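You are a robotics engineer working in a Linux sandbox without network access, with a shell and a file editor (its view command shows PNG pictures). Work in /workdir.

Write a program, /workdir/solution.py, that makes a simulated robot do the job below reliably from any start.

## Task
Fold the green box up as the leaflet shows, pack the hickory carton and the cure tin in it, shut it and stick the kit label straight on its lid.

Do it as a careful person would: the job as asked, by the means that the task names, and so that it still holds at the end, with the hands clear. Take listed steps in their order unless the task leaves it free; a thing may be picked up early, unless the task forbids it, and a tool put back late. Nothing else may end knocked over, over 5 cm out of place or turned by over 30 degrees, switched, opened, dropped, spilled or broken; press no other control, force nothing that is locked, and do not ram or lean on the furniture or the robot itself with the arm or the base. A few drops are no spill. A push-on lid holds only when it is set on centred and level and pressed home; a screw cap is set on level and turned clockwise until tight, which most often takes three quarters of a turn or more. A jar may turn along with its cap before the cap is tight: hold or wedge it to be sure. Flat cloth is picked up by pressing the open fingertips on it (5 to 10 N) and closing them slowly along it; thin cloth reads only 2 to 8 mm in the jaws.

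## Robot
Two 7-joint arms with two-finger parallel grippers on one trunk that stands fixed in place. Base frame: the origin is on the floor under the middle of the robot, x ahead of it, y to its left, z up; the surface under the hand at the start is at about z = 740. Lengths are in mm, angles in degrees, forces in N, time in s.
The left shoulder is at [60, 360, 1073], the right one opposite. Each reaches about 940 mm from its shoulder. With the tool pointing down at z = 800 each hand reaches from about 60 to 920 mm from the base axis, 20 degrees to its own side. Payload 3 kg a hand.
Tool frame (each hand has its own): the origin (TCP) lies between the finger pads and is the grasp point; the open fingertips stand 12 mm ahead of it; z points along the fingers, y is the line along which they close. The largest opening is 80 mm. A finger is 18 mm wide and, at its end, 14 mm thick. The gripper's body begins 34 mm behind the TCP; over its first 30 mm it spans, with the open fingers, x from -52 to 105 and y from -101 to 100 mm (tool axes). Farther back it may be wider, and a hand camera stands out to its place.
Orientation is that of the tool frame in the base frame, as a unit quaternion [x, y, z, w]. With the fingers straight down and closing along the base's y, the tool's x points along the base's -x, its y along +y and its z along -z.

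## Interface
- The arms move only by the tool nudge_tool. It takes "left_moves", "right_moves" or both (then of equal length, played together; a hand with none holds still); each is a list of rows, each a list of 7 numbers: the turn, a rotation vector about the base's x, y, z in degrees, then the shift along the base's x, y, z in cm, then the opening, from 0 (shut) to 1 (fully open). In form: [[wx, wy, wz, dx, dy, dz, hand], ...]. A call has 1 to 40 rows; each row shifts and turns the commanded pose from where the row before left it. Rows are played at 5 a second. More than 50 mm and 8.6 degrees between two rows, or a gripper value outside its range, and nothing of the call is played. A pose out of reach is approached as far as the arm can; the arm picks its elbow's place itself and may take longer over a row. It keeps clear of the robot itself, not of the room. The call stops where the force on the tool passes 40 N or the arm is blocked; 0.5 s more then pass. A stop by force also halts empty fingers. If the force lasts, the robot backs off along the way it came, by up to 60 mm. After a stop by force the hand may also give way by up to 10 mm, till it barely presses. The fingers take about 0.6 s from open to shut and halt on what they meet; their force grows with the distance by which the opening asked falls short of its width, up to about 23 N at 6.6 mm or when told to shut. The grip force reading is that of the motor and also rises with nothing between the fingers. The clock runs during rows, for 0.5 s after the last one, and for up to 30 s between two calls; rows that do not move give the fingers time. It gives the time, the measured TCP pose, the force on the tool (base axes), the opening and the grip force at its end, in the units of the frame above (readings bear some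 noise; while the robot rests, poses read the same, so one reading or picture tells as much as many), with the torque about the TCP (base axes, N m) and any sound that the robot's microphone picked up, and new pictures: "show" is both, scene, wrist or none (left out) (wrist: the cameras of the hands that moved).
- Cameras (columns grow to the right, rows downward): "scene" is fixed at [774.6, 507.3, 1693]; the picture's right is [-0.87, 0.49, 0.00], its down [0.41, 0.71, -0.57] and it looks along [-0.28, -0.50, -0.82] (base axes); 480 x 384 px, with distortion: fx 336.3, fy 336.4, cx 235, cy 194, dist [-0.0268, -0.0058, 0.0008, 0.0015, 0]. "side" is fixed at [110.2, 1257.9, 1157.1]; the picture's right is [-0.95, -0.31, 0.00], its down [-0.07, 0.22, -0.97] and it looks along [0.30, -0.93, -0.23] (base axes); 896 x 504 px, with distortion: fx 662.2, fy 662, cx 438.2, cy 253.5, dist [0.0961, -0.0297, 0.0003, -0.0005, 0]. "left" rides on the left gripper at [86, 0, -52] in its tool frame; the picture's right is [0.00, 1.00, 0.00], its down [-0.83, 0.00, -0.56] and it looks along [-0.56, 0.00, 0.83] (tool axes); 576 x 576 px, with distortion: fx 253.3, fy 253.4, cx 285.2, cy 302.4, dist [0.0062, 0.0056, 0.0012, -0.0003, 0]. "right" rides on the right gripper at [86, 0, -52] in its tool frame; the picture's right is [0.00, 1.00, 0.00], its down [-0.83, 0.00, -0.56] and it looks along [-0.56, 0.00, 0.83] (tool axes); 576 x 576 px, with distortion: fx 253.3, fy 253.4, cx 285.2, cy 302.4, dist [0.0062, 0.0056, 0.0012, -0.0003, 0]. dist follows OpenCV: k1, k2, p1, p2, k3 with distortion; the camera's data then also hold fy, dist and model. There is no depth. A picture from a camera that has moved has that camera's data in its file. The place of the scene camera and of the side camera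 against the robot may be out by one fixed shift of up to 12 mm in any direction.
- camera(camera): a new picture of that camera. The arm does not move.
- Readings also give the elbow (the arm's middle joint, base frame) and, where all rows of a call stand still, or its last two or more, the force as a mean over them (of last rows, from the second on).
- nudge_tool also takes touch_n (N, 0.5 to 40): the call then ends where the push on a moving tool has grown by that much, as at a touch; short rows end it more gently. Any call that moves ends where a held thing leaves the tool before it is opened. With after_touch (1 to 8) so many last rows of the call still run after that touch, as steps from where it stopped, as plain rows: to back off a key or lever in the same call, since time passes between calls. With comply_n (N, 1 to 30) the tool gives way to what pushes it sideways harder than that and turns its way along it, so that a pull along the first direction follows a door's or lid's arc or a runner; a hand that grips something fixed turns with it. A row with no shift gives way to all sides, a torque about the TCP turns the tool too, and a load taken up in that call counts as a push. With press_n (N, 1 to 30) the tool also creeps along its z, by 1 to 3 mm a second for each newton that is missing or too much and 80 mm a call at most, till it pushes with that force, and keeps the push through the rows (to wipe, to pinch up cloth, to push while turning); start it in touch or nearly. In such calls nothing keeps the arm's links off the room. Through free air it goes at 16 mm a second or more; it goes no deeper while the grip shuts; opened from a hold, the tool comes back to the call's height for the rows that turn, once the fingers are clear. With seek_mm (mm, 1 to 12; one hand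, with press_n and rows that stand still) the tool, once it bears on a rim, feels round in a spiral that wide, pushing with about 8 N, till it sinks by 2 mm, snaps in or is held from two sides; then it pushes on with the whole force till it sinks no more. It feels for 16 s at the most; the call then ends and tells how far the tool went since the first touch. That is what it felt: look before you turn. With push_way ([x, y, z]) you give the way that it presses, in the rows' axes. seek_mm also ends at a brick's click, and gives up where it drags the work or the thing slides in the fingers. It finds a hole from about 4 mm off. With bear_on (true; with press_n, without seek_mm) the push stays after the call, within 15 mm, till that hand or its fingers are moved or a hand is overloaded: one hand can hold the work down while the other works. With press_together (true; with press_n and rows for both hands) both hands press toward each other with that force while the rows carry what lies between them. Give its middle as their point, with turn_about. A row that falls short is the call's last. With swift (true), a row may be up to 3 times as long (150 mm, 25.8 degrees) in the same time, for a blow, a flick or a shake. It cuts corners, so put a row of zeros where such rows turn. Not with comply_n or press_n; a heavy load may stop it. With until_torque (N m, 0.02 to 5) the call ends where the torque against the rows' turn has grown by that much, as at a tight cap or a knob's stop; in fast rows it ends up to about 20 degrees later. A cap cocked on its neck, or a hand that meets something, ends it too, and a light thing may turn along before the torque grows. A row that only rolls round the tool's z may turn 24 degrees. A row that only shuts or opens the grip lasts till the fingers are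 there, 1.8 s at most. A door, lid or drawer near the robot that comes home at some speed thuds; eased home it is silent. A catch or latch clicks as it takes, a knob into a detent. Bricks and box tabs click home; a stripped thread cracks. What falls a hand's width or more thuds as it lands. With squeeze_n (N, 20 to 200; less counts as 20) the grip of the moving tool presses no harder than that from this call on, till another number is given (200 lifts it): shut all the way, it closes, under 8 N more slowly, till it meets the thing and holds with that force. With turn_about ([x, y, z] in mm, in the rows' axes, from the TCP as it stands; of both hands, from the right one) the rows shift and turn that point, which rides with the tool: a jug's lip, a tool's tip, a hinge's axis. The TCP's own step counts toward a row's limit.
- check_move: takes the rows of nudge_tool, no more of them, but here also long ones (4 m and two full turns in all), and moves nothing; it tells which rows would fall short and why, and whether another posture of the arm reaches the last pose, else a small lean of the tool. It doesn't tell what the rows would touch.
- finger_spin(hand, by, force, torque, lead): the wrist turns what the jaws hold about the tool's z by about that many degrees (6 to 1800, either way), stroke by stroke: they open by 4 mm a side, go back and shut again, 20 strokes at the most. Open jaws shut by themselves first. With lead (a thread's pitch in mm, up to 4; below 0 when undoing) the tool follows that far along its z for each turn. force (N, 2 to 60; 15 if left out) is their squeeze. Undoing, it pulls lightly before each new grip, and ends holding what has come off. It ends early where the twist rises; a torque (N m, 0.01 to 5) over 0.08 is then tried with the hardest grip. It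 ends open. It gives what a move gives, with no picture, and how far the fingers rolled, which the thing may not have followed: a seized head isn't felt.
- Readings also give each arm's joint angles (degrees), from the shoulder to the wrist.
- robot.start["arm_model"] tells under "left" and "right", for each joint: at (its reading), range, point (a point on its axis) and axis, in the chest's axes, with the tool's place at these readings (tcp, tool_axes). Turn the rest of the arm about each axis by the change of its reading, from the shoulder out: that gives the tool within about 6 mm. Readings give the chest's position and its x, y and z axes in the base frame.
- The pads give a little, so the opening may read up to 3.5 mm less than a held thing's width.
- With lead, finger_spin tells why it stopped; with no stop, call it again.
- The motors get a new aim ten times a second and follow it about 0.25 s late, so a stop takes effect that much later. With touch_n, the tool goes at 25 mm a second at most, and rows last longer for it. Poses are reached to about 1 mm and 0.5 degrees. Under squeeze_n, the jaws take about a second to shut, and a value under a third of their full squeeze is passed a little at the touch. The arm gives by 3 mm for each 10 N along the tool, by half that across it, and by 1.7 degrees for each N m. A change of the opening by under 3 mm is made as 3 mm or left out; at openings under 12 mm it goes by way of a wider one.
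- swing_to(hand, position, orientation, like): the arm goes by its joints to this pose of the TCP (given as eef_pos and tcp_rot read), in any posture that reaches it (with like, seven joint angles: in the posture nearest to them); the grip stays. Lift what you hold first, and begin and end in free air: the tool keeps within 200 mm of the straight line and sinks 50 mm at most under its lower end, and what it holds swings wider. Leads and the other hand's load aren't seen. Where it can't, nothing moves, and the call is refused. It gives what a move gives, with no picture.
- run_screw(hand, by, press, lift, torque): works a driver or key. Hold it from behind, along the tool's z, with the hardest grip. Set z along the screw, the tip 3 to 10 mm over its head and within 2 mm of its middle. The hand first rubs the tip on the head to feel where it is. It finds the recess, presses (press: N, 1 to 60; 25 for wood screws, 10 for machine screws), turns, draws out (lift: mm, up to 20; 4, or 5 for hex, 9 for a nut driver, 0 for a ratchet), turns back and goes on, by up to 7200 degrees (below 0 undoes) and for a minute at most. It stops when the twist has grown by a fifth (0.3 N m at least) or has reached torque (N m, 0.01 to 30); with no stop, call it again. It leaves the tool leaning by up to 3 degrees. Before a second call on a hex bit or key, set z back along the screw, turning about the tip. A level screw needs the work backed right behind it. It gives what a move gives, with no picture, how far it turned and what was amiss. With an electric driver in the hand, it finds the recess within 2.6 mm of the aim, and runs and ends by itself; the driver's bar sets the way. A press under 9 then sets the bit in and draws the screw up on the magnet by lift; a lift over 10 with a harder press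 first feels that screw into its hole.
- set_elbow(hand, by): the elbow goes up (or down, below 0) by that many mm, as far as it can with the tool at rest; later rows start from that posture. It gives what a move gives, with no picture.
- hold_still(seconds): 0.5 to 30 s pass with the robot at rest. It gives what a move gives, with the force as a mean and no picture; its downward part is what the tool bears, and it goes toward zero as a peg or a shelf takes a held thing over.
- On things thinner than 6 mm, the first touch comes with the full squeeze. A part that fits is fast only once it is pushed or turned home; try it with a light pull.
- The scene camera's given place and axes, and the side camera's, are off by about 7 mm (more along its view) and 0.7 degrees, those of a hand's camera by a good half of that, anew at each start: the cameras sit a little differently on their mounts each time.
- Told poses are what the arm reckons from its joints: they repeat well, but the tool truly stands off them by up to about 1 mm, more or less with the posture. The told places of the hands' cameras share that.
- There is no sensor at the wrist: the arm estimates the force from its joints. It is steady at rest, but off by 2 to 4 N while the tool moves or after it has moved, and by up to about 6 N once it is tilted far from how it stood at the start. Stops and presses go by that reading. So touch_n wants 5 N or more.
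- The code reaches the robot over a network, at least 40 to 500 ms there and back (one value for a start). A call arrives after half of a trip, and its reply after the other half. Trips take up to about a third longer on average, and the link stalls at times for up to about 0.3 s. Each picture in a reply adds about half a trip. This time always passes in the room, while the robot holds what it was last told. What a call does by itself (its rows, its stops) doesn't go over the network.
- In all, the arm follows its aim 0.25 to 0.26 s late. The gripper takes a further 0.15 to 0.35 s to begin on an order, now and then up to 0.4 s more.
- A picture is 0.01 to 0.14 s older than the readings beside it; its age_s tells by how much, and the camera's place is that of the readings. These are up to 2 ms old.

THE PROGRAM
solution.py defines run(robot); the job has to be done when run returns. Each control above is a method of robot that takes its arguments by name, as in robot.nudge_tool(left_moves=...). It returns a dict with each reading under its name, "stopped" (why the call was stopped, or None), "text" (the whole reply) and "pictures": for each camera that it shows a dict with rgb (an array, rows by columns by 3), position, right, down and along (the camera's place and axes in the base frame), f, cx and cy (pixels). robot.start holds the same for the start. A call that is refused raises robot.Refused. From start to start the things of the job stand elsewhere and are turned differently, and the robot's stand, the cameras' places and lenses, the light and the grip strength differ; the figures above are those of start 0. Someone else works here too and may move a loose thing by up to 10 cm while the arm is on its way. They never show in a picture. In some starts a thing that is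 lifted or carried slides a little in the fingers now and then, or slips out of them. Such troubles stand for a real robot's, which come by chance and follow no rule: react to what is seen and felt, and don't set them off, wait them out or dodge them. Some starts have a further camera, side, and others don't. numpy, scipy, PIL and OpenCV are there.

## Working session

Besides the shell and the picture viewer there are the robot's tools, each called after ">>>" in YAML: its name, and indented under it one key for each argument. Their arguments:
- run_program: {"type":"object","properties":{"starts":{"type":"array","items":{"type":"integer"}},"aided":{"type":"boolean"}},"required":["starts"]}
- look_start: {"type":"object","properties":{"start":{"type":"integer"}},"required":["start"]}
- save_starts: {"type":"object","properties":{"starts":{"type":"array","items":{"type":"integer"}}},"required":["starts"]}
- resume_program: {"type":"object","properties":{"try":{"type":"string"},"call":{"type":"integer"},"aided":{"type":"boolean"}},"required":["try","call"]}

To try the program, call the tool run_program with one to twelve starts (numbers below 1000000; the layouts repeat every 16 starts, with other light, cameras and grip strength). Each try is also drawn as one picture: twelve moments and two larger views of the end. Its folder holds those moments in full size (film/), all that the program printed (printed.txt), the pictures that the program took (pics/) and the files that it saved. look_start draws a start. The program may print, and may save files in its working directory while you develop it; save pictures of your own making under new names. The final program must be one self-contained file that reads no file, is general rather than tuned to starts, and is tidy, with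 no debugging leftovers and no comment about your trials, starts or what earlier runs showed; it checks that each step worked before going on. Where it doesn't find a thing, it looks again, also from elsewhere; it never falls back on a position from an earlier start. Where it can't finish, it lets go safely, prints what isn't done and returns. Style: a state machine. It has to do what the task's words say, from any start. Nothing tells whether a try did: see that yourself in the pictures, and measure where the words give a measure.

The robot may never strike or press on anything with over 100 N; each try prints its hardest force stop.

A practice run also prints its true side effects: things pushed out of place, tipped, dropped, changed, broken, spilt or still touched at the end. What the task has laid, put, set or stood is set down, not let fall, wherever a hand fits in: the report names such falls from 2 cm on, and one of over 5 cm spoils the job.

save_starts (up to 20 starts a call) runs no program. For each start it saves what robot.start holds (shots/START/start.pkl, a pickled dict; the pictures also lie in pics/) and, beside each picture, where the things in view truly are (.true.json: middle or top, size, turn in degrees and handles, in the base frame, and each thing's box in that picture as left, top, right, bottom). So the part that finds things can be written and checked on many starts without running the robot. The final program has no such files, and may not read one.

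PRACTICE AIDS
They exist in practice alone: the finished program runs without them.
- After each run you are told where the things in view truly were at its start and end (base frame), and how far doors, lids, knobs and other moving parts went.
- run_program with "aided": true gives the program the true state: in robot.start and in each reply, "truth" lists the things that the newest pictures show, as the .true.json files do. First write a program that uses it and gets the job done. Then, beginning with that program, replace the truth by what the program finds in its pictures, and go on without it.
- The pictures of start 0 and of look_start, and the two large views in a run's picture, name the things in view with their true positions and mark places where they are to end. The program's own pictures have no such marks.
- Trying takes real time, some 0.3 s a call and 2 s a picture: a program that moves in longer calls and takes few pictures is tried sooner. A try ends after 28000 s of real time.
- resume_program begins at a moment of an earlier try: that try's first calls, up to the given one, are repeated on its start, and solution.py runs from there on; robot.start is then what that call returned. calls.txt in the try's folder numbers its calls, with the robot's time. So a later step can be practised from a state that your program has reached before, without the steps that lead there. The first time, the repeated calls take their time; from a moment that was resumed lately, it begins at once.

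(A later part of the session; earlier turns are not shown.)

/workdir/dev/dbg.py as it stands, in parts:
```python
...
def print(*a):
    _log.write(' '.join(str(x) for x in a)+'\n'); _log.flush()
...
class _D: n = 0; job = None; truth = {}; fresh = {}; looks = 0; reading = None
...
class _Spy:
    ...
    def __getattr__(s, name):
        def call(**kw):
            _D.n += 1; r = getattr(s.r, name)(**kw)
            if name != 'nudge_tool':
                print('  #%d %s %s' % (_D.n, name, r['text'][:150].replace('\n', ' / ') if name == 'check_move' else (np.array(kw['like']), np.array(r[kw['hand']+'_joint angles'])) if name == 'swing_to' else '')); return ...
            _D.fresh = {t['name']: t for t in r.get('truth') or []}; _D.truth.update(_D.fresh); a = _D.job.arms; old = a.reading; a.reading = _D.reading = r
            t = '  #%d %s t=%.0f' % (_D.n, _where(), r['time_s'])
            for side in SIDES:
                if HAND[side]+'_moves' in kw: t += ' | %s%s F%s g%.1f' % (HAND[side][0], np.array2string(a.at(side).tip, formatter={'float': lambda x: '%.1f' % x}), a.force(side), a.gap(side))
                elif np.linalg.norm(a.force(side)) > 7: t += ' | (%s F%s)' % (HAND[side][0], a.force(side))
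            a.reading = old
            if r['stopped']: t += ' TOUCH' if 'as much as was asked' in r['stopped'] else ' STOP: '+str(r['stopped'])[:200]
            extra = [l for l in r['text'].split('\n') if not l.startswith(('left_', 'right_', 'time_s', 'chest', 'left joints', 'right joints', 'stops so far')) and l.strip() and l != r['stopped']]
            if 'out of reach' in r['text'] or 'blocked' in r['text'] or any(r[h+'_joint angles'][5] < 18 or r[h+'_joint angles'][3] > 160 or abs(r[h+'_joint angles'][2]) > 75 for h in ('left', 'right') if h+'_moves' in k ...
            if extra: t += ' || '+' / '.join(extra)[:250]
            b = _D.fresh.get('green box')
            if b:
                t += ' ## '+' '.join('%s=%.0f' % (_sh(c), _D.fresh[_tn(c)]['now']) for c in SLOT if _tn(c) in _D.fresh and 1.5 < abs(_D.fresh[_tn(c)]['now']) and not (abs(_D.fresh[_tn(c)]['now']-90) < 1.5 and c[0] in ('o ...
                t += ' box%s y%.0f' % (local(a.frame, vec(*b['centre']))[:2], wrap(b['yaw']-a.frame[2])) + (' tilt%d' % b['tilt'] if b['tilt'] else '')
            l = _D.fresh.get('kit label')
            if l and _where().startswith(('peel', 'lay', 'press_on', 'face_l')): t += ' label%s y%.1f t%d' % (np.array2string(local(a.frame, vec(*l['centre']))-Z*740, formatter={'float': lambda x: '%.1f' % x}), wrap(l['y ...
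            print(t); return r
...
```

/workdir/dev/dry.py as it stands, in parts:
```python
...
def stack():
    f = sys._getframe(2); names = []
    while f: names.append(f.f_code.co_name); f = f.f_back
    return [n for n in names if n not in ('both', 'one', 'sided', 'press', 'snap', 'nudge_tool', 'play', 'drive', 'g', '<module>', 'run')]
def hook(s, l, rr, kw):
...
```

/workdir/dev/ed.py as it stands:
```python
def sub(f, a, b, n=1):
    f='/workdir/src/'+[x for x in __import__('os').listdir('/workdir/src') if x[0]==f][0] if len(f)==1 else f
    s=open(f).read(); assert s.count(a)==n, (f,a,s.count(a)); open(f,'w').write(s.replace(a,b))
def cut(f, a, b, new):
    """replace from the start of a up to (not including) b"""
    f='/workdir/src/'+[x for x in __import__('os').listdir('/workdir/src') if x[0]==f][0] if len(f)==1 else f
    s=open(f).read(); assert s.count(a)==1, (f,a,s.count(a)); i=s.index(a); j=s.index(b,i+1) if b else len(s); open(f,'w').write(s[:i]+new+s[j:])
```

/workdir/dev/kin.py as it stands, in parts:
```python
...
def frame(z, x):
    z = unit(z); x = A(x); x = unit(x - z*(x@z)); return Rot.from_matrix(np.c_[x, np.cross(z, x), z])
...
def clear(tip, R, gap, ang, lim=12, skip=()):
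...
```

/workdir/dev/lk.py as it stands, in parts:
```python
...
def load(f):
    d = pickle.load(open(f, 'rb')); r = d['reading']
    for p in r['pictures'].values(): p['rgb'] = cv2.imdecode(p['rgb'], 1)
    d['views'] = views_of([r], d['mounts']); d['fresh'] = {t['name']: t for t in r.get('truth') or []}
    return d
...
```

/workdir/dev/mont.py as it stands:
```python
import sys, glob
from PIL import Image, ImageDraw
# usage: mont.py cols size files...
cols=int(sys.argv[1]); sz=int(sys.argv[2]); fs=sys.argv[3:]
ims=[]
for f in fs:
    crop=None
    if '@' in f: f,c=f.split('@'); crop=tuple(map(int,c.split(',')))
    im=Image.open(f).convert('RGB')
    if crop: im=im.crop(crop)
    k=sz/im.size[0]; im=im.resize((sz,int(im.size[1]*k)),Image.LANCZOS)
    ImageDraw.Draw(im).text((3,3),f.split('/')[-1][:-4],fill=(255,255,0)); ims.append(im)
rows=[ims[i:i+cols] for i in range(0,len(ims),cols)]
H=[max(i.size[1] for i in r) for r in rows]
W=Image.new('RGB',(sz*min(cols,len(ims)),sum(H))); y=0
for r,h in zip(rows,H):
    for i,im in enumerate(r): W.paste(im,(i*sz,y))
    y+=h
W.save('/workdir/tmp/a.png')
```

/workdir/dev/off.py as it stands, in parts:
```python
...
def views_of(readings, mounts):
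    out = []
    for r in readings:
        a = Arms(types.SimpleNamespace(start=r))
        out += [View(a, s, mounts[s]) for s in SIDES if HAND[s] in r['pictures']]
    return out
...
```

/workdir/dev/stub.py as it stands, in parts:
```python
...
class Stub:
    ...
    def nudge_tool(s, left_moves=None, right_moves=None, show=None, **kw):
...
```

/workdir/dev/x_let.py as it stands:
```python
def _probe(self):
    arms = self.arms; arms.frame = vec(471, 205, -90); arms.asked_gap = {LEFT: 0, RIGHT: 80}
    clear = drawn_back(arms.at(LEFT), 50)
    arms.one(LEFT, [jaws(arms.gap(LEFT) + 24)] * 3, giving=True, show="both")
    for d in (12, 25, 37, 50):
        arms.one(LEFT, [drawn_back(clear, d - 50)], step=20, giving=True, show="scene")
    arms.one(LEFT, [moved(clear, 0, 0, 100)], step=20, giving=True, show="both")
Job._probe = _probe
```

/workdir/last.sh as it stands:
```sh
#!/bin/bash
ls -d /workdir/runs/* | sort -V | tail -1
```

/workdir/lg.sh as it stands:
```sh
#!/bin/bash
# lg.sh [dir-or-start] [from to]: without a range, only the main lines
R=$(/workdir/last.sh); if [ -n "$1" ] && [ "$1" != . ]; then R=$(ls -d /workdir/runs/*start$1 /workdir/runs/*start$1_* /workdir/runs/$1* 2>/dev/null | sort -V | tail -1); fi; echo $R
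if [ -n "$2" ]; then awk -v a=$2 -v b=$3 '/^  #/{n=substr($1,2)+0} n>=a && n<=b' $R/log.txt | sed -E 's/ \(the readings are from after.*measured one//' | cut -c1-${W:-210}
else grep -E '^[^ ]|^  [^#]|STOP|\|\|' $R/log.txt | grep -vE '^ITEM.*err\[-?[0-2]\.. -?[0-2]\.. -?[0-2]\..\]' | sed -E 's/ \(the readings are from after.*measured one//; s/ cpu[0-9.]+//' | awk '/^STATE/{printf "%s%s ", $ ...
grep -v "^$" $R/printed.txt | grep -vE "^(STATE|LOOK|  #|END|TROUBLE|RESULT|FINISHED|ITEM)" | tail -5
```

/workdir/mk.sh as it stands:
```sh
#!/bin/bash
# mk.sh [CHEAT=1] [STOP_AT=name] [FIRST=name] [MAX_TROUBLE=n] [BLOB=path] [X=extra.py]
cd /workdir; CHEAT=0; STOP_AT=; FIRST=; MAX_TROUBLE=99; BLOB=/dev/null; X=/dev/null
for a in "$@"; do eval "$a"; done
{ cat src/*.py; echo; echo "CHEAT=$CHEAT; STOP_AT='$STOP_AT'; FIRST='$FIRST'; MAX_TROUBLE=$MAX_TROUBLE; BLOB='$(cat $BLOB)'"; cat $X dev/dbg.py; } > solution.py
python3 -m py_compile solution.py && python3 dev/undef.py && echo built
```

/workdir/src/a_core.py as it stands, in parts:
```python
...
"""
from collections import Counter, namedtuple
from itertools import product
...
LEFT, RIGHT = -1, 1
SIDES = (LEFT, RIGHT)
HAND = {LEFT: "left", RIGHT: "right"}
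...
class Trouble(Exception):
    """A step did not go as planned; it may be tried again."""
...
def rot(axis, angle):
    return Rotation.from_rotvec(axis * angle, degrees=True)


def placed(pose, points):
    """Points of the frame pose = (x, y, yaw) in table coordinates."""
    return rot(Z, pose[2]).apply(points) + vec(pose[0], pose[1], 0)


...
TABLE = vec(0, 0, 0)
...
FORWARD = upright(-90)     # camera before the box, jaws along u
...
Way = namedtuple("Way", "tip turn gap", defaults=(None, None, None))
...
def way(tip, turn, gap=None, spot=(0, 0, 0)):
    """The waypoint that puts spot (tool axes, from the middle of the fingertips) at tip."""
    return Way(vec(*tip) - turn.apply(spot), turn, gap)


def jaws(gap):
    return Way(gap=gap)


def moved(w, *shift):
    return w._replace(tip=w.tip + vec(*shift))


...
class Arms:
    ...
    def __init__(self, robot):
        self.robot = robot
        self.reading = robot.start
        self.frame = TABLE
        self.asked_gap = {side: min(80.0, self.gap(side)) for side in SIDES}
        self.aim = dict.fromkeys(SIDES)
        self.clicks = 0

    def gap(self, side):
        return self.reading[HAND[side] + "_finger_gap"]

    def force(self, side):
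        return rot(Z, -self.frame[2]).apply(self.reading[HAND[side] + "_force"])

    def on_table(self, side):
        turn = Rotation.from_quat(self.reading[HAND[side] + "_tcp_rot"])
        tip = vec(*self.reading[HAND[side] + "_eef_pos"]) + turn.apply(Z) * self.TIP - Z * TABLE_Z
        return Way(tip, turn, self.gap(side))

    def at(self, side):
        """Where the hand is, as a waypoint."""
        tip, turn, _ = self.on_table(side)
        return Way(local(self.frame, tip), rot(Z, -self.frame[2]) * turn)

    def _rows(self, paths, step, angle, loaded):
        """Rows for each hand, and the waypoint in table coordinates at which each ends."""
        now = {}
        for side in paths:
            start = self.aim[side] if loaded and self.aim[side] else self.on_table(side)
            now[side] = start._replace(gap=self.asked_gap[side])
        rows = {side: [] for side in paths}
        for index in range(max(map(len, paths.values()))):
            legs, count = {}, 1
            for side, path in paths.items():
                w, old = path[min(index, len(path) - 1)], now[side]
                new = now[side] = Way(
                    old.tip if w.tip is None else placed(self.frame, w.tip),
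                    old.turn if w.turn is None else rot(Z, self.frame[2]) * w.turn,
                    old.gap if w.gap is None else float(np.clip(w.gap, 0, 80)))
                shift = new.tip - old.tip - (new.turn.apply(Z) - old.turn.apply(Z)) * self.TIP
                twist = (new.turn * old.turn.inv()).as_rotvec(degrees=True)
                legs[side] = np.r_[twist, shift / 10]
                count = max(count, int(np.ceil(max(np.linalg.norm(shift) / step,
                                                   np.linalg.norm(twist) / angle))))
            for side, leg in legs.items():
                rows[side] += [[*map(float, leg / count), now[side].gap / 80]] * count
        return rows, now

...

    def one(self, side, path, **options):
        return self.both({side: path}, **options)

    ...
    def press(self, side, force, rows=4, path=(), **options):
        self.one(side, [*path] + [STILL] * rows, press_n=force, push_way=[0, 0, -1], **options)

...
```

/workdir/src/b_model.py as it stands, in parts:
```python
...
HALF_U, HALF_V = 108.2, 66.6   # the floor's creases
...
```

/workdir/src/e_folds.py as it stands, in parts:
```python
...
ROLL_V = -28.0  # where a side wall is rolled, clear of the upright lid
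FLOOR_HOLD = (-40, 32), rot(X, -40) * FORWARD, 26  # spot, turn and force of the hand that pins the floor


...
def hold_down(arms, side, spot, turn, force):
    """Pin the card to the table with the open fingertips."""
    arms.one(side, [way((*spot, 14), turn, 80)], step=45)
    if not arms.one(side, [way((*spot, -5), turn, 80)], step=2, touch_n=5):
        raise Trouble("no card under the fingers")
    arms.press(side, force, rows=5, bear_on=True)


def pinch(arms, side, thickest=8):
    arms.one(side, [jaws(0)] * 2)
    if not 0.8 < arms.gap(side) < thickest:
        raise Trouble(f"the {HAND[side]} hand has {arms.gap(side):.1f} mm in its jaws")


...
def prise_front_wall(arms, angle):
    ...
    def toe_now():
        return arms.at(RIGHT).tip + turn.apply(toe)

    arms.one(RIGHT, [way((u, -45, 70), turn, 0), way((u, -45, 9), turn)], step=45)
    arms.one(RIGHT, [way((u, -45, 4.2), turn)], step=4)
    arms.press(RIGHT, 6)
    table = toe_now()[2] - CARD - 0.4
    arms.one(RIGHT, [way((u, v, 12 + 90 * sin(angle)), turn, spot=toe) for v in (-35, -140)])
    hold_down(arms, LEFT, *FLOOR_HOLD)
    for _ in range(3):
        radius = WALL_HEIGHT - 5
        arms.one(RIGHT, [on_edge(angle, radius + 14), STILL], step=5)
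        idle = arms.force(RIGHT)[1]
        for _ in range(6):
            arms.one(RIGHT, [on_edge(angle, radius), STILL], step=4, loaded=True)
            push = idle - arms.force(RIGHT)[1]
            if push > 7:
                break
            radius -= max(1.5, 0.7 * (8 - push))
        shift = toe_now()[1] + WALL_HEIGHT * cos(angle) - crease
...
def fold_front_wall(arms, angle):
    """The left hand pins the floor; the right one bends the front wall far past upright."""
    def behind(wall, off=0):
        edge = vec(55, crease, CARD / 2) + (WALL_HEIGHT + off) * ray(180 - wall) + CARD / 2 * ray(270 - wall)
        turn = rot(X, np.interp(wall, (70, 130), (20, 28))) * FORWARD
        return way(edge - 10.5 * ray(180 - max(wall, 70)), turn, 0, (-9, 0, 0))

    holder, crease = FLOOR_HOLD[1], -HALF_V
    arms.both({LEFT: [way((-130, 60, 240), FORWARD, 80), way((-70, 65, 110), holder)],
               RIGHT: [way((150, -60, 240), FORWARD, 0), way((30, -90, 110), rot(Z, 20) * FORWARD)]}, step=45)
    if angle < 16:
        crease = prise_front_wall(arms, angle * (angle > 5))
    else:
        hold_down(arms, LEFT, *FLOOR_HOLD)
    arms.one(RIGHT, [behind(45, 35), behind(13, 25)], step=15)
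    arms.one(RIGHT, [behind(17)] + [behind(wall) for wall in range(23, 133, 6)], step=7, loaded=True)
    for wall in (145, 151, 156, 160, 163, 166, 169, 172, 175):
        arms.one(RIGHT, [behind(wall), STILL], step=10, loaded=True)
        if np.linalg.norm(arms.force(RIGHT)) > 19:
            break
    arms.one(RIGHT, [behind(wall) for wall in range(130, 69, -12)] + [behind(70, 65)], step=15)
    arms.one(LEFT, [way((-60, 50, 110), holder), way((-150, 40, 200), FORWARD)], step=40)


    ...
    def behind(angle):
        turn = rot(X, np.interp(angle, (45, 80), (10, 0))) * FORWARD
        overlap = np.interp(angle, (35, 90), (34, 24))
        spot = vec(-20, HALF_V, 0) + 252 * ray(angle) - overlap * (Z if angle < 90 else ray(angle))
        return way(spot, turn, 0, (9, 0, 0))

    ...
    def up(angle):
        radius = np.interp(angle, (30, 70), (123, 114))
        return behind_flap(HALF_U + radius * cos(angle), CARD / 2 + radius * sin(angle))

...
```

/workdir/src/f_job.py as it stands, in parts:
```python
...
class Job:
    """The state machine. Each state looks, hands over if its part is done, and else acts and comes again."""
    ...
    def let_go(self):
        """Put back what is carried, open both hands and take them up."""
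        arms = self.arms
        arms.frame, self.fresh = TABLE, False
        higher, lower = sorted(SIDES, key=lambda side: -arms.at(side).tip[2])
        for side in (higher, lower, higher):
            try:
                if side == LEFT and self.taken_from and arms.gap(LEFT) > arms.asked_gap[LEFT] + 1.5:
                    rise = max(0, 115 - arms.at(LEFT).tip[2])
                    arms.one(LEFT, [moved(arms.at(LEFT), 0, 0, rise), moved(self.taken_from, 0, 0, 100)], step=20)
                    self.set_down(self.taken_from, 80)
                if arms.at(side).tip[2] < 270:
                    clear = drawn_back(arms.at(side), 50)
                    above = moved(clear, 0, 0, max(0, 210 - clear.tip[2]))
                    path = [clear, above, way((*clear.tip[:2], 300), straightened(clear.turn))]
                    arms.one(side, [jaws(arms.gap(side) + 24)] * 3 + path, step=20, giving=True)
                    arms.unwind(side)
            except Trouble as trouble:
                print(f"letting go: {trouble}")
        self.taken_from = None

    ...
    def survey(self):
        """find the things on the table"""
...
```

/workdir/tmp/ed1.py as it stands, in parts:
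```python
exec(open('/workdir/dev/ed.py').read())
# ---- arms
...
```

```bash
cd /workdir; python3 - <<'EOF'
s=open('dev/dbg.py').read()
s=s.replace("""            _D.n += 1; r = getattr(s.r, name)(**kw)
""","""            try: r = getattr(s.r, name)(**kw)
            except s.Refused as e: print('REFUSED', name, str(e)[:150]); raise
            _D.n += 1
""")
open('dev/dbg.py','w').write(s)
EOF
./mk.sh BLOB=runs/118_start163/state169.bin FIRST=_probe X=dev/x_let.py;  W=260 ./lg.sh 118_start163 59 64
```

```text
built
/workdir/runs/118_start163
  #59 let_go:1498 t=140 | l[472.0 154.1 300.5] F[-1 -1 2] g79.6 J[-90 28 121 135 -27 62 47][60 -9 0 132 0 57 61] ## F=35 box[413 115] y-89
STATE raise_front #60 t=140
  #61 snap:1508 t=143 | l[-250.7 19.4 358.9] F[2 -2 -0] g79.6 | r[249.7 19.0 359.4] F[0 -2 2] g79.9 J[-106 80 121 140 -44 88 -50][67 -33 -38 142 -3 54 -57] ##  box[0 -7] y1
LOOK #61 q=0.95 [414 115 -90] cpu2.8 err[0.9 0.0 -0.6] F=36
  #62 swing_to (array([-9, 10, 8, 140, 0, 50, -50]), array([23, -35, -29, 144, 4, 68, -93]))
  #63 swing_to (array([22, 10, 8, 142, 0, 50, -57]), array([26, -25, -2, 142, 21, 56, -76]))
  #64 fold_front_wall:1129 t=159 | l[-69.9 64.9 111.2] F[2 0 1] g79.6 | r[28.5 -90.5 109.8] F[-0 -1 0] g0.0 ## F=35 box[0 -1] y1
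```

>>> resume_program:
  try: "118_start163"
  call: 165
  aided: true

```text
start 163: the program ran to its end; ended at 421 s after 9 calls; force stops 1, the hardest at 40 N; side effects: none; picture: runs/121_start163/film.png
truly, at the start (base frame, mm): green box middle [435.0, 110.0, 741.0], turned -120.0 degrees; hickory carton middle [671.0, 349.0, 750.0], turned -95.0 degrees; green box inside top [438.0, 108.0, 743.0], turned -120.0 degrees; cure tin middle [385.0, 348.0, 750.0], turned 67.0 degrees; kit label middle [498.0, -247.0, 815.0], turned -116.0 degrees; green box right back ear middle [452.0, -56.0, 741.0], turned to 0.0 degrees (shut 90.0, open 0.0); green box right lid wing middle [546.0, -94.0, 741.0], turned to 0.0 degrees (shut 90.0, open 0.0); green box back wall middle [521.0, 61.0, 741.0], turned to 0.0 degrees (shut 90.0, open 0.0); green box right outer wall middle [364.0, -12.0, 741.0], turned to 0.0 degrees (shut 90.0, open 0.0); green box lid middle [605.0, 12.0, 741.0], turned to -0.0 degrees (shut 90.0, open 0.0); green box right wall top middle [346.0, -43.0, 741.0], turned to 0.0 degrees (shut 90.0, open 0.0); green box right inner wall middle [329.0, -74.0, 741.0], turned to 0.0 degrees (shut 90.0, open 0.0); label feeder middle [521.0, -258.0, 777.0], turned -116.0 degrees; green box left inner wall middle [540.0, 294.0, 742.0], turned to 0.0 degrees (shut 90.0, open 0.0); green box left front ear middle [417.0, 276.0, 741.0], turned to -0.0 degrees (shut 90.0, open 0.0); green box left wall top middle [523.0, 263.0, 742.0], turned to 0.0 degrees (shut 90.0, open 0.0)
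truly, at the end (base frame, mm): green box middle [488.0, 211.0, 792.0], turned -92.0 degrees; hickory carton middle [696.0, 417.0, 750.0], turned -180.0 degrees; green box inside top [492.0, 211.0, 790.0], turned -92.0 degrees; cure tin middle [477.0, 524.0, 750.0], turned 0.0 degrees; kit label middle [498.0, -247.0, 815.0], turned -116.0 degrees; green box front wall middle [468.0, 212.0, 866.0], turned to 84.9 degrees (shut 90.0, open 0.0); green box left front ear middle [492.0, 321.0, 844.0], turned to 81.4 degrees (shut 90.0, open 0.0); green box right front ear middle [485.0, 102.0, 845.0], turned to 81.2 degrees (shut 90.0, open 0.0); green box right inner wall middle [484.0, -1.0, 795.0], turned to 1.3 degrees (shut 90.0, open 0.0); green box right wall top middle [484.0, 34.0, 794.0], turned to 1.3 degrees (shut 90.0, open 0.0); green box left outer wall middle [508.0, 345.0, 805.0], turned to 38.0 degrees (shut 90.0, open 0.0); green box left wall top middle [526.0, 372.0, 819.0], turned to 1.2 degrees (shut 90.0, open 0.0); green box right outer wall middle [484.0, 70.0, 793.0], turned to 1.1 degrees (shut 90.0, open 0.0); green box left inner wall middle [544.0, 399.0, 834.0], turned to 1.3 degrees (shut 90.0, open 0.0); green box left back ear middle [565.0, 319.0, 773.0], turned to 80.6 degrees (shut 90.0, open 0.0); green box right back ear middle [558.0, 100.0, 773.0], turned to 82.5 degrees (shut 90.0, open 0.0)
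truly, parts that move: green box right back ear turns from 90 (shut) to 0 (open) degrees: 0 at the start, -2.3 to 162.6 on the way, 82.5 at the end; green box right lid wing turns from 90 (shut) to 0 (open) degrees: 0 at the start, 0 to 0 on the way, 0 at the end; green box back wall turns from 90 (shut) to 0 (open) degrees: 0 at the start, 0 to 70.5 on the way, 50 at the end; green box right outer wall turns from 90 (shut) to 0 (open) degrees: 0 at the start, 0 to 8.5 on the way, 1.1 at the end; green box lid turns from 90 (shut) to 0 (open) degrees: -0 at the start, -0 to 25.9 on the way, 7.3 at the end; green box right wall top turns from 90 (shut) to 0 (open) degrees: 0 at the start, -0.1 to 3.9 on the way, 1.3 at the end; green box right inner wall turns from 90 (shut) to 0 (open) degrees: 0 at the start, 0 to 3.4 on the way, 1.3 at the end; green box left inner wall turns from 90 (shut) to 0 (open) degrees: 0 at the start, 0 to 6.4 on the way, 1.3 at the end
```

```bash
cd /workdir; W=260 ./lg.sh 121_start163 169 180; P=runs/121_start163/pics; ls $P | grep png | tail -9; python3 dev/mont.py 3 420 $(ls $P/*_left.png | tail -2) $(ls $P/*_scene.png | tail -6 | sed -n '1p;3p;5p;6p' | sed 's/$/@90,110,290,290/')
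```

```text
/workdir/runs/121_start163
  #170  t=407 | l[-60.7 -67.0 38.0] F[1 -1 0] g26.9 J[-0 12 19 160 45 8 -116][16 29 26 131 98 19 -58] ## F=86 LO=38 Lfe=81 Lbe=81 RO=3 RT=2 RI=2 Rfe=81 Rbe=82 box[-4 -2] y0 tilt6
  #171  t=407 | l[-62.1 -66.6 51.7] F[2 -2 0] g26.9 J[1 8 18 161 42 10 -113][16 29 26 131 98 19 -58] ## F=85 LO=38 Lfe=81 Lbe=81 RO=2 Rfe=81 Rbe=82 box[-4 -1] y0 tilt13
  #172  t=408 | l[-64.3 -66.9 65.7] F[2 -2 -0] g26.9 J[1 5 16 162 38 13 -110][16 29 26 131 98 19 -58] ## F=85 LO=38 Lfe=81 Lbe=81 Rfe=81 Rbe=82 box[-4 0] y0 tilt13
  #173  t=409 | l[-66.5 -66.6 76.7] F[1 -1 -0] g26.9 J[1 2 16 163 36 15 -108][16 29 26 131 98 19 -58] ## F=85 LO=38 Lfe=81 Lbe=81 Rfe=81 Rbe=82 box[-4 0] y0 tilt13
  #174  t=410 | l[-68.8 -67.2 90.1] F[1 -1 0] g26.9 J[1 -2 15 164 34 18 -106][16 29 26 131 98 19 -58] ## F=85 LO=38 Lfe=81 Lbe=81 Rfe=81 Rbe=82 box[-4 0] y0 tilt13
  #175  t=412 | l[-68.8 -67.1 190.6] F[2 -1 1] g26.9 J[-2 -22 14 163 24 39 -97][16 29 26 131 98 19 -58] ## F=85 LO=38 Lfe=81 Lbe=81 Rfe=81 Rbe=82 box[-4 0] y0 tilt13
  #176 let_go:1507 t=415 | l[404.2 282.4 299.4] F[-2 0 0] g50.7 ## F=85 B=50 Lfe=81 Rfe=81 Rbe=82 box[471 210] y-90 tilt13
  #177 let_go:1507 t=419 | r[435.5 -22.7 300.2] F[0 0 1] g79.6 ## F=85 LO=38 Lfe=81 Lbe=81 Rfe=81 Rbe=82 box[488 211] y-92 tilt49
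  #178 swing_to (array([34, 10, 8, 129, 0, 50, 38]), array([42, -6, 0, 129, -0, 57, 42]))
RESULT kit label[457 26 75] y-24 t0; cure tin[-312 -22 10] y-88 t0; hickory carton[-213 201 10] y-88 t0; F=85 B=50 LO=38 LT=1 LI=1 Lfe=81 Lbe=81 RO=1 RT=1 RI=1 Rfe=81 Rbe=82 Rw=0
FINISHED #178 t=421
205_left.png
205_scene.png
206_scene.png
207_scene.png
208_scene.png
209_scene.png
210_left.png
210_scene.png
```

View /workdir/tmp/a.png

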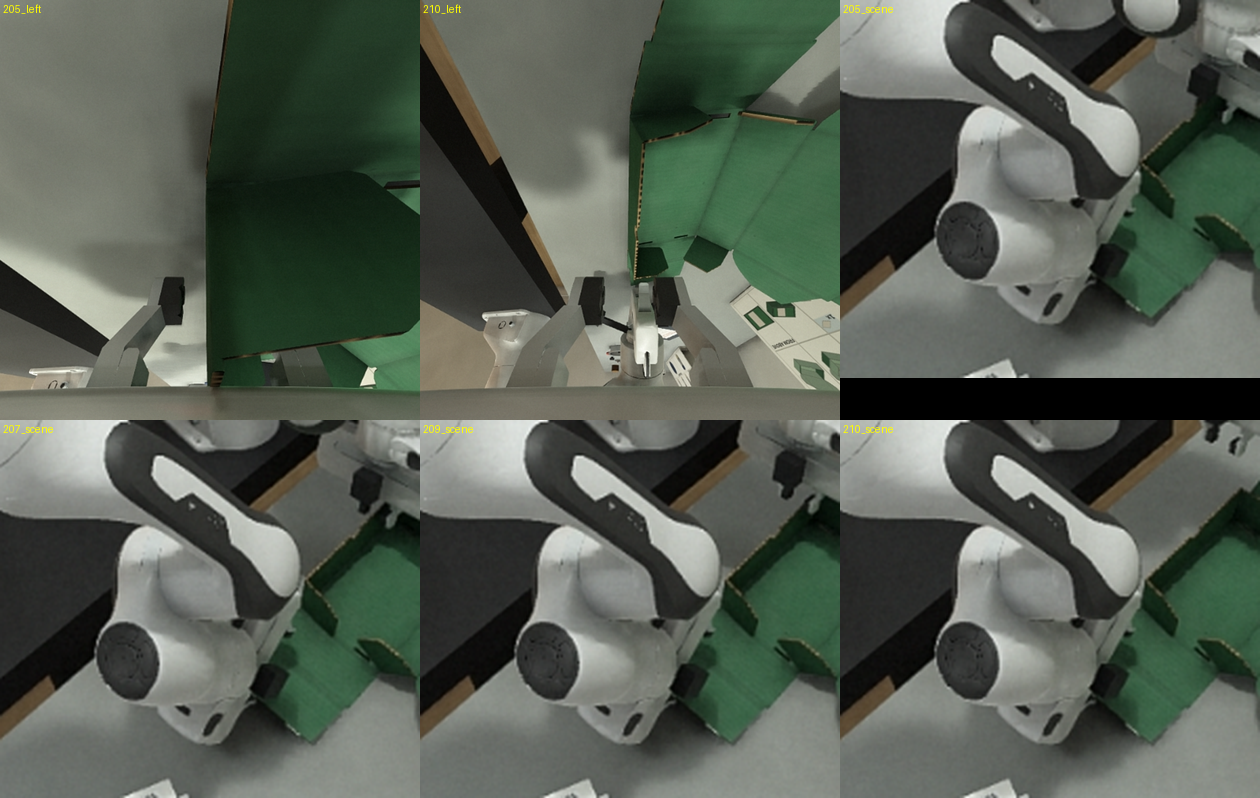

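```bash
cd /workdir; grep -h "STOP:" runs/*/log.txt | sed -E 's/.*STOP: //; s/ J\[.*//; s/ ##.*//; s/ \|\|.*//; s/[0-9]+(\.[0-9]+)?/N/g; s/left|right/H/g' | sort | uniq -c | sort -rn | head -20; grep -H "passed its limit" runs/1[01]*/log.txt | grep STOP | sed -E 's/runs.//; s/.log.txt: +/ /; s/\|.*STOP://; s/: the force on the tool passed its limit//; s/ J\[.*//; s/ ##.*//; s/ \|\|.*//' | head -40
```

```text
     76 stopped in row N (H hand): the force on the tool passed its limit at N N (the readings are from after the stop); the commanded pose is now the measured one
     55 stopped in row N (H hand): the held thing H the tool; the commanded pose is now the measured one
     12 short
      7 stopped in row N (H hand): the force on the tool changed by as much as was asked; the 
      3 stopped in row N (H hand): the force on the tool passed its limit at N N (the readings are from after the stop) (hand on the other arm); the commanded pose is now the measured one
      3 stopped in row N (H hand): the force on the tool changed by as much as was asked; the commanded pose now lies on the row's line, as far along as the tool got
      3 stopped in row N (H hand): the force on the tool changed by as much as was asked; the c
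      3 stopped in row N (H hand): the arm was blocked (arm near the other arm); the commanded pose is now the measured one
      1 stopped in row N (H hand): the force on the tool passed its limit at N N (the reading
      1 stopped in row N (H hand): the arm was blocked; the commanded pose is now the measured one
      1 stopped in row N (H hand): the arm was blocked (forearm on something outside); the commanded pose is now the measured one
107_start114 #64 fold_front_wall:1087 t=168  stopped in row 5 (left hand) at 40 N (the readings are from after the stop); the commanded pose is now the measured one
107_start124 #39 place_blank:1553 t=118  stopped in row 39 (right hand) at 40 N (the readings are from after the stop); the commanded pose is now the measured one
110_start128 #52 prise_front_wall:1069 t=124  stopped in row 4 (right hand) at 40 N (the readings are from after the stop); the commanded pose is now the measured one
110_start130 #31 place_blank:1596 t=77  stopped in row 9 (right hand) at 40 N (the readings are from after the stop); the commanded pose is now the measured one
110_start133 #53 fold_front_wall:1101 t=127  stopped in row 3 (left hand) at 40 N (the readings are from after the stop); the commanded pose is now the measured one
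111_start12 #4 spike:1876 t=8  stopped in row 10 (right hand) at 40 N (the readings are from after the stop); the commanded pose is now the measured one
111_start12 #8 spike:1876 t=14  stopped in row 8 (right hand) at 40 N (the readings are from after the stop); the commanded pose is now the measured one
111_start12 #16 spike:1876 t=28  stopped in row 4 (right hand) at 40 N (the readings are from after the stop); the commanded pose is now the measured one
111_start12 #20 spike:1876 t=35  stopped in row 12 (right hand) at 40 N (the readings are from after the stop); the commanded pose is now the measured one
111_start12 #28 spike:1876 t=50  stopped in row 10 (right hand) at 40 N (the readings are from after the stop); the commanded pose is now the measured one
111_start12 #32 spike:1876 t=56  stopped in row 3 (right hand) at 40 N (the readings are from after the stop); the commanded pose is now the measured one
111_start12 #40 spike:1876 t=69  stopped in row 12 (right hand) at 40 N (the readings are from after the stop); the commanded pose is now the measured one
111_start12 #44 spike:1876 t=75  stopped in row 4 (right hand) at 40 N (the readings are from after the stop); the commanded pose is now the measured one
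111_start12 #56 spike:1876 t=97  stopped in row 8 (right hand) at 40 N (the readings are from after the stop); the commanded pose is now the measured one
111_start12 #60 spike:1876 t=102  stopped in row 6 (right hand) at 40 N (the readings are from after the stop); the commanded pose is now the measured one
111_start12 #71 spike:1875 t=122  stopped in row 4 (right hand) at 40 N (the readings are from after the stop); the commanded pose is now the measured one
111_start12 #75 spike:1876 t=128  stopped in row 6 (right hand) at 40 N (the readings are from after the stop); the commanded pose is now the measured one
111_start12 #123 spike:1876 t=220  stopped in row 8 (right hand) at 40 N (the readings are from after the stop); the commanded pose is now the measured one
111_start12 #179 spike:1876 t=325  stopped in row 9 (right hand) at 40 N (the readings are from after the stop); the commanded pose is now the measured one
112_start12 #200 spike:1876 t=382  stopped in row 5 (right hand) at 40 N (the readings are from after the stop); the commanded pose is now the measured one
113_start144 #33 place_blank:1623 t=78  stopped in row 6 (right hand) at 40 N (the readings are from after the stop); the commanded pose is now the measured one
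113_start145 #305 drive:1334 t=842  stopped in row 2 (left hand) at 47 N (the readings are from after the stop); the commanded pose is now the measured one
113_start145 #343 shut_lid:1355 t=948  stopped in row 3 (left hand) at 40 N (the readings are from after the stop); the commanded pose is now the measured one
113_start145 #363 shut_lid:1355 t=1004  stopped in row 3 (left hand) at 41 N (the readings are from after the stop); the commanded pose is now the measured one
113_start146 #44 prise_front_wall:1103 t=106  stopped in row 19 (left hand) at 40 N (the readings are from after the stop); the commanded pose is now the measured one
118_start163 #56 fold_front_wall:1136 t=128  stopped in row 15 (left hand) at 40 N (the readings are from after the stop); the commanded pose is now the measured one
118_start163 #166 raise_side_flap:1219 t=410  stopped in row 3 (left hand) at 40 N (the readings are from after the stop); the commanded pose is now the measured one
118_start167 #66 hold_down:1034 t=161  stopped in row 3 (right hand) at 40 N (the readings are from after the stop); the commanded pose is now the measured one
118_start167 #74 fold_back_wall:1173 t=184  stopped in row 1 (right hand) at 40 N (the readings are from after the stop); the commanded pose is now the measured one
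118_start167 #79 hold_down:1034 t=203  stopped in row 3 (right hand) at 40 N (the readings are from after the stop); the commanded pose is now the measured one
118_start168 #31 place_blank:1653 t=77  stopped in row 9 (right hand) at 40 N (the readings are from after the stop); the commanded pose is now the measured one
118_start168 #310 snap:1508 t=775  stopped in row 12 (right hand) at 40 N (the readings are from after the stop) (hand on the other arm); the commanded pose is now the measured one
118_start168 #312 snap:1508 t=781  stopped in row 12 (right hand) at 40 N (the readings are from after the stop); the commanded pose is now the measured one
118_start168 #314 snap:1508 t=788  stopped in row 12 (right hand) at 40 N (the readings are from after the stop); the commanded pose is now the measured one
118_start168 #316 snap:1508 t=794  stopped in row 12 (left hand) at 47 N (the readings are from after the stop) (hand on the other arm); the commanded pose is now the measured one
118_start168 #318 snap:1508 t=801  stopped in row 12 (left hand) at 47 N (the readings are from after the stop) (hand on the other arm); the commanded pose is now the measured one
```

```bash
cd /workdir; cat > tmp/p.py <<'EOF'
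exec(open('/workdir/dev/ed.py').read())
sub('a', 'from collections import Counter', 'import re\nfrom collections import Counter')
sub('a', '''        self.aim = dict.fromkeys(SIDES)
        self.clicks''', '''        self.aim = dict.fromkeys(SIDES)
        self.bearing = {}  # the force with which a resting hand keeps pressing down
        self.clicks''')
cut('a', '    def _rows(self', '    def one(self', '''    def _keys(self, side, path, length, loaded):
        """Where the hand starts, then the path at a given length, in table coordinates and with nothing left out."""
        start = self.aim[side] if loaded and self.aim[side] else self.on_table(side)
        keys = [start._replace(gap=self.asked_gap[side])]
        for w in path + path[-1:] * (length - len(path)):
            old = keys[-1]
            keys.append(Way(old.tip if w.tip is None else placed(self.frame, w.tip),
                            old.turn if w.turn is None else rot(Z, self.frame[2]) * w.turn,
                            old.gap if w.gap is None else float(np.clip(w.gap, 0, 80))))
        return keys

    def _rows(self, keys, step, angle):
        """The rows for each hand, and for each row the number of the key that it leads to."""
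        rows, targets = {side: [] for side in keys}, []
        for index in range(1, min(map(len, keys.values()))):
            legs, count = {}, 1
            for side in keys:
                old, new = keys[side][index - 1:index + 1]
                shift = new.tip - old.tip - (new.turn.apply(Z) - old.turn.apply(Z)) * self.TIP
                twist = (new.turn * old.turn.inv()).as_rotvec(degrees=True)
                legs[side] = np.r_[twist, shift / 10]
                count = max(count, int(np.ceil(max(np.linalg.norm(shift) / step, np.linalg.norm(twist) / angle))))
            for side, leg in legs.items():
                rows[side] += [[*map(float, leg / count), keys[side][index].gap / 80]] * count
            targets += [index] * count
        return rows, targets

    def _play(self, keys, step, angle, options):
        """Gives why the move was stopped, or None, and the number of the key that it was making for."""
        rows, targets = self._rows(keys, step, angle)
        for first in range(0, len(targets), 40):
            part = {HAND[side] + "_moves": rows[side][first:first + 40] for side in keys}
            extra = {k: v for k, v in options.items() if k != "show" or first + 40 >= len(targets)}
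            try:
                self.reading = self.robot.nudge_tool(**part, **extra)
            except self.robot.Refused as refusal:
                raise Trouble(f"move refused: {refusal}") from refusal
            for side in keys:
                self.asked_gap[side] = 80 * part[HAND[side] + "_moves"][-1][6]
            self.clicks += self.reading["text"].count("click")
            if stopped := self.reading["stopped"]:
                row = re.search(r"row (\\d+)", stopped)
                return stopped, targets[min(first + (int(row[1]) if row else 40), len(targets)) - 1]
            if "out of reach" in self.reading["text"]:
                return "out of reach", targets[-1]
        return None, targets[-1]

    def both(self, paths, step=30, angle=7, loaded=False, giving=False, **options):
        """Play {side: waypoints} together. Gives True where the move ended at an asked touch.

        A loaded hand goes on from its last aim, not from where the load has pushed it. What is
        giving may collapse in the jaws, which ends the move early but is no trouble. After one
        jolt, as when a fingertip catches on the table, the rest of the move is still played.
        """
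        length = max(map(len, paths.values()))
        keys = {side: self._keys(side, path, length, loaded) for side, path in paths.items()}
        for side in paths:
            self.aim[side] = None
            self.bearing.pop(side, None)
        stopped, target = self._play(keys, step, angle, options)
        if stopped and "passed its limit" in stopped and "other arm" not in stopped:
            for side, force in list(self.bearing.items()):
                self.press(side, force, rows=6, bear_on=True)
            keys = {side: [self.on_table(side)] + keys[side][target:] for side in keys}
            stopped, _ = self._play(keys, step, angle, options)
        if stopped == "out of reach":
            if max(np.linalg.norm(self.on_table(side).tip - keys[side][-1].tip) for side in keys) < 12:
                return False
        elif stopped and ("as much as was asked" in stopped or giving and "left the tool" in stopped):
            return True
        if stopped:
            self.bearing.clear()
            raise Trouble(stopped)
        if options.get("bear_on"):
            self.bearing.update(dict.fromkeys(paths, options["press_n"]))
        elif "press_n" not in options:
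            self.aim.update({side: keys[side][-1] for side in keys})
        return False

''')
sub('e', '''FLOOR_HOLD = (-40, 32), rot(X, -40) * FORWARD, 26  # spot, turn and force of the hand that pins the floor
''', '''FLOOR_HOLDER = rot(X, -40) * FORWARD
''')
sub('e', '''def pinch(arms''', '''def pin_floor(arms, v):
    """The left hand pins the floor: the nearer to the front wall, the less that wall levers it up."""
    hold_down(arms, LEFT, (-40, v), FLOOR_HOLDER, 25)


def pinch(arms''')
sub('e', '''    hold_down(arms, LEFT, *FLOOR_HOLD)
    for _ in range(3):''', '''    pin_floor(arms, 8)
    for _ in range(3):''')
sub('e', '''    holder, crease = FLOOR_HOLD[1], -HALF_V
    arms.both({LEFT: [way((-130, 60, 240), FORWARD, 80), way((-70, 65, 110), holder)],''', '''    crease = -HALF_V
    arms.both({LEFT: [way((-130, 60, 240), FORWARD, 80), way((-70, 65, 110), FLOOR_HOLDER)],''')
sub('e', '''        hold_down(arms, LEFT, *FLOOR_HOLD)
    arms.one(RIGHT, [behind(45, 35), behind(13, 25)], step=15)
    arms.one(RIGHT, [behind(17)] + [behind(wall) for wall in range(23, 133, 6)], step=7, loaded=True)
''', '''        pin_floor(arms, 8)
    arms.one(RIGHT, [behind(45, 35), behind(13, 25)], step=15)
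    arms.one(RIGHT, [behind(wall) for wall in (*range(17, 102, 6), 89, 77, 65, 53, 41)], step=7, loaded=True)
    arms.one(LEFT, [moved(arms.at(LEFT), 0, 0, 10)])
    pin_floor(arms, 32)
    arms.one(RIGHT, [behind(wall) for wall in range(47, 133, 6)], step=7, loaded=True)
''')
sub('e', 'arms.one(LEFT, [way((-60, 50, 110), holder), way((-150', 'arms.one(LEFT, [way((-60, 50, 110), FLOOR_HOLDER), way((-150')
sub('f', '''        """Put back what is carried, open both hands and take them up."""
        arms = self.arms
        arms.frame, self.fresh = TABLE, False
        higher, lower = sorted(SIDES, key=lambda side: -arms.at(side).tip[2])
        for side in (higher, lower, higher):
''', '''        """Put back what is carried, open both hands and take them up; one that steadies the box goes last."""
        arms = self.arms
        arms.frame, self.fresh = TABLE, False
        first, last = sorted(SIDES, key=lambda side: (arms.pinches(side), -arms.at(side).tip[2]))
        for side in (first, last, first):
''')
sub('f', '[jaws(arms.gap(side) + 24)] * 3', '[jaws(arms.gap(side) + 36)] * 3')
sub('a', '''    def force(self, side):''', '''    def pinches(self, side):
        return self.asked_gap[side] == 0 and self.gap(side) > 0.8

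    def force(self, side):''')
EOF
python3 tmp/p.py; sed -i "s/('both', 'one', 'sided', 'press', 'snap', 'nudge_tool'/('both', '_play', 'pin_floor', 'one', 'sided', 'press', 'snap', 'nudge_tool'/" dev/dry.py
cat > dev/mkstate.py <<'EOF'
"""state004.bin of a survey-only run, from its pictures"""
exec(open('/workdir/dev/off.py').read())
import json, os, zlib, base64
REF = pickle.load(open('/workdir/runs/078_start12/survey.pkl', 'rb'))[1:]
for run in sys.argv[1:]:
    ns = sorted({f[:3] for f in os.listdir(run+'/pics') if f.endswith('right.png')})[1:4]; rs = []
    for n, ref in zip(ns, REF):
        r = dict(ref); r['pictures'] = {}
        for h in ('left', 'right'):
            p = json.load(open(f'{run}/pics/{n}_{h}.json')); p['rgb'] = cv2.imread(f'{run}/pics/{n}_{h}.png')[..., ::-1].copy(); r['pictures'][h] = p
        rs.append(r)
    job = Job(types.SimpleNamespace(start=rs[0])); it = iter(rs); job.snap = lambda *a, **k: views_of([next(it)], job.mounts); job.arms.one = lambda *a, **k: 0
    job.visits[job.survey] = 1; job.survey()
    d = dict(box=job.box.state, label=job.label.state, room=np.clip(job.room.distance, -60, 120).round().astype(np.int8), lies={i.name: tuple(l) for i, l in job.lies.items()}, edge=job.edge, mounts=job.mounts)
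    open(run+'/state004.bin', 'wb').write(base64.b64encode(zlib.compress(pickle.dumps(d)))); print(run, job.box.pose, job.label.pose, job.edge)
EOF
python3 dev/mkstate.py runs/119_start{1,8,10,14,15}; python3 dev/dry.py 3 hands
```

```text
runs/119_start1 [489.1   8.1 -86.7] [ 603.  -304.9 -118.1] 336.0
runs/119_start8 [ 511.7   53.  -118.4] [ 684.2 -276.3  -65.3] 384.0
runs/119_start10 [ 509.4  -61.6 -107.9] [ 632.2 -425.3  -73.6] 336.0
runs/119_start14 [633.5  54.7 104.5] [ 566.2 -253.4  -58.6] 388.0
runs/119_start15 [511.6 -95.   80.6] [ 572.7 -450.3  -88.7] 284.0
The label is not clearly seen in the jaws; it is laid as it was gripped.
layout 3 calls 330 rows 2542 swings 14 time 673
  pick                           hands 999 arm 381 margin 8 l j4 err 1 j6 7l fast 7 
  ease_in                        FEEDER 1 r f+
  ease_in                        hands 999 arm 279 margin 10 l j4 err 0 j6 -0r fast 2 
  place_blank                    hands 999 arm 286 margin 17 r j4 err 0 j6 7l fast 14 
  fold_front_wall                hands  10 arm 116 margin 0 r j7 err 38 j6 5r fast 17 r[-8 1 64 142 -1 37 47]
  pinch_front_wall<raise_back    hands 999 arm 371 margin 13 r j4 err 0 j6 8r fast 12 
  carry_box<bring_box            hands 999 arm 179 margin 11 l j4 err 0 j6 1r fast 3 
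  unpinch<leave_front_wall       hands 123 arm 163 margin 4 l j4 err 1 j6 8r fast 14 
  fold_back_wall                 FEEDER 19 r cam
  fold_back_wall                 hands 999 arm 195 margin 2 l j4 err 1 j6 2r fast 13 
  hold_down<fold_back_wall       FEEDER 19 r cam
  hold_down<fold_back_wall       hands 999 arm 309 margin 20 r j4 err 0 j6 -2r fast 11 
  look<raise_back                hands 999 arm 301 margin 21 r j4 err 0 j6 29r fast 14 r[-27 -9 63 153 38 29 -86]
  pinch_front_wall<fold_ears     hands 999 arm 359 margin 6 l j4 err 0 j6 -0r fast 10 
  fold_back_ear                  hands  13 arm 105 margin 22 l j4 err 1 j6 1r fast 13 
  fold_front_ear                 hands  12 arm  87 margin 3 l j4 err 1 j6 7l fast 15 
  pinch_front_wall<raise_sides   hands 999 arm 359 margin 7 l j4 err 0 j6 5l fast 10 
  raise_side_flap                FEEDER 7 r body
  raise_side_flap                hands  20 arm  78 margin 11 l j4 err 1 j6 6l fast 13 
  curl_side_flap                 FEEDER 0 r body
  curl_side_flap                 hands  50 arm  98 margin 17 l j4 err 1 j6 9r fast 7 
  roll                           hands  47 arm 134 margin 26 l j4 err 1 j6 33l fast 8 l[-49 7 64 128 -6 55 -71]
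  seat_side_wall                 hands   2 arm  68 margin 18 l j4 err 1 j6 9l fast 9 
  leave_side_wall                hands  22 arm  85 margin 14 l j4 err 1 j6 12l fast 6 
  pinch_front_wall<fold_tuck     hands 999 arm 319 margin 4 l j4 err 1 j6 8l fast 10 
  shut_lid                       FEEDER 35 r body
  shut_lid                       hands  35 arm  88 margin 22 r j7 err 1 j6 13l fast 12 
  lay_label                      hands  34 arm  80 margin 22 r j4 err 1 j6 16r fast 20 
  press_on_lid<lay_label         hands  24 arm  80 margin 58 l j7 err 1 j6 64l fast 4 
```

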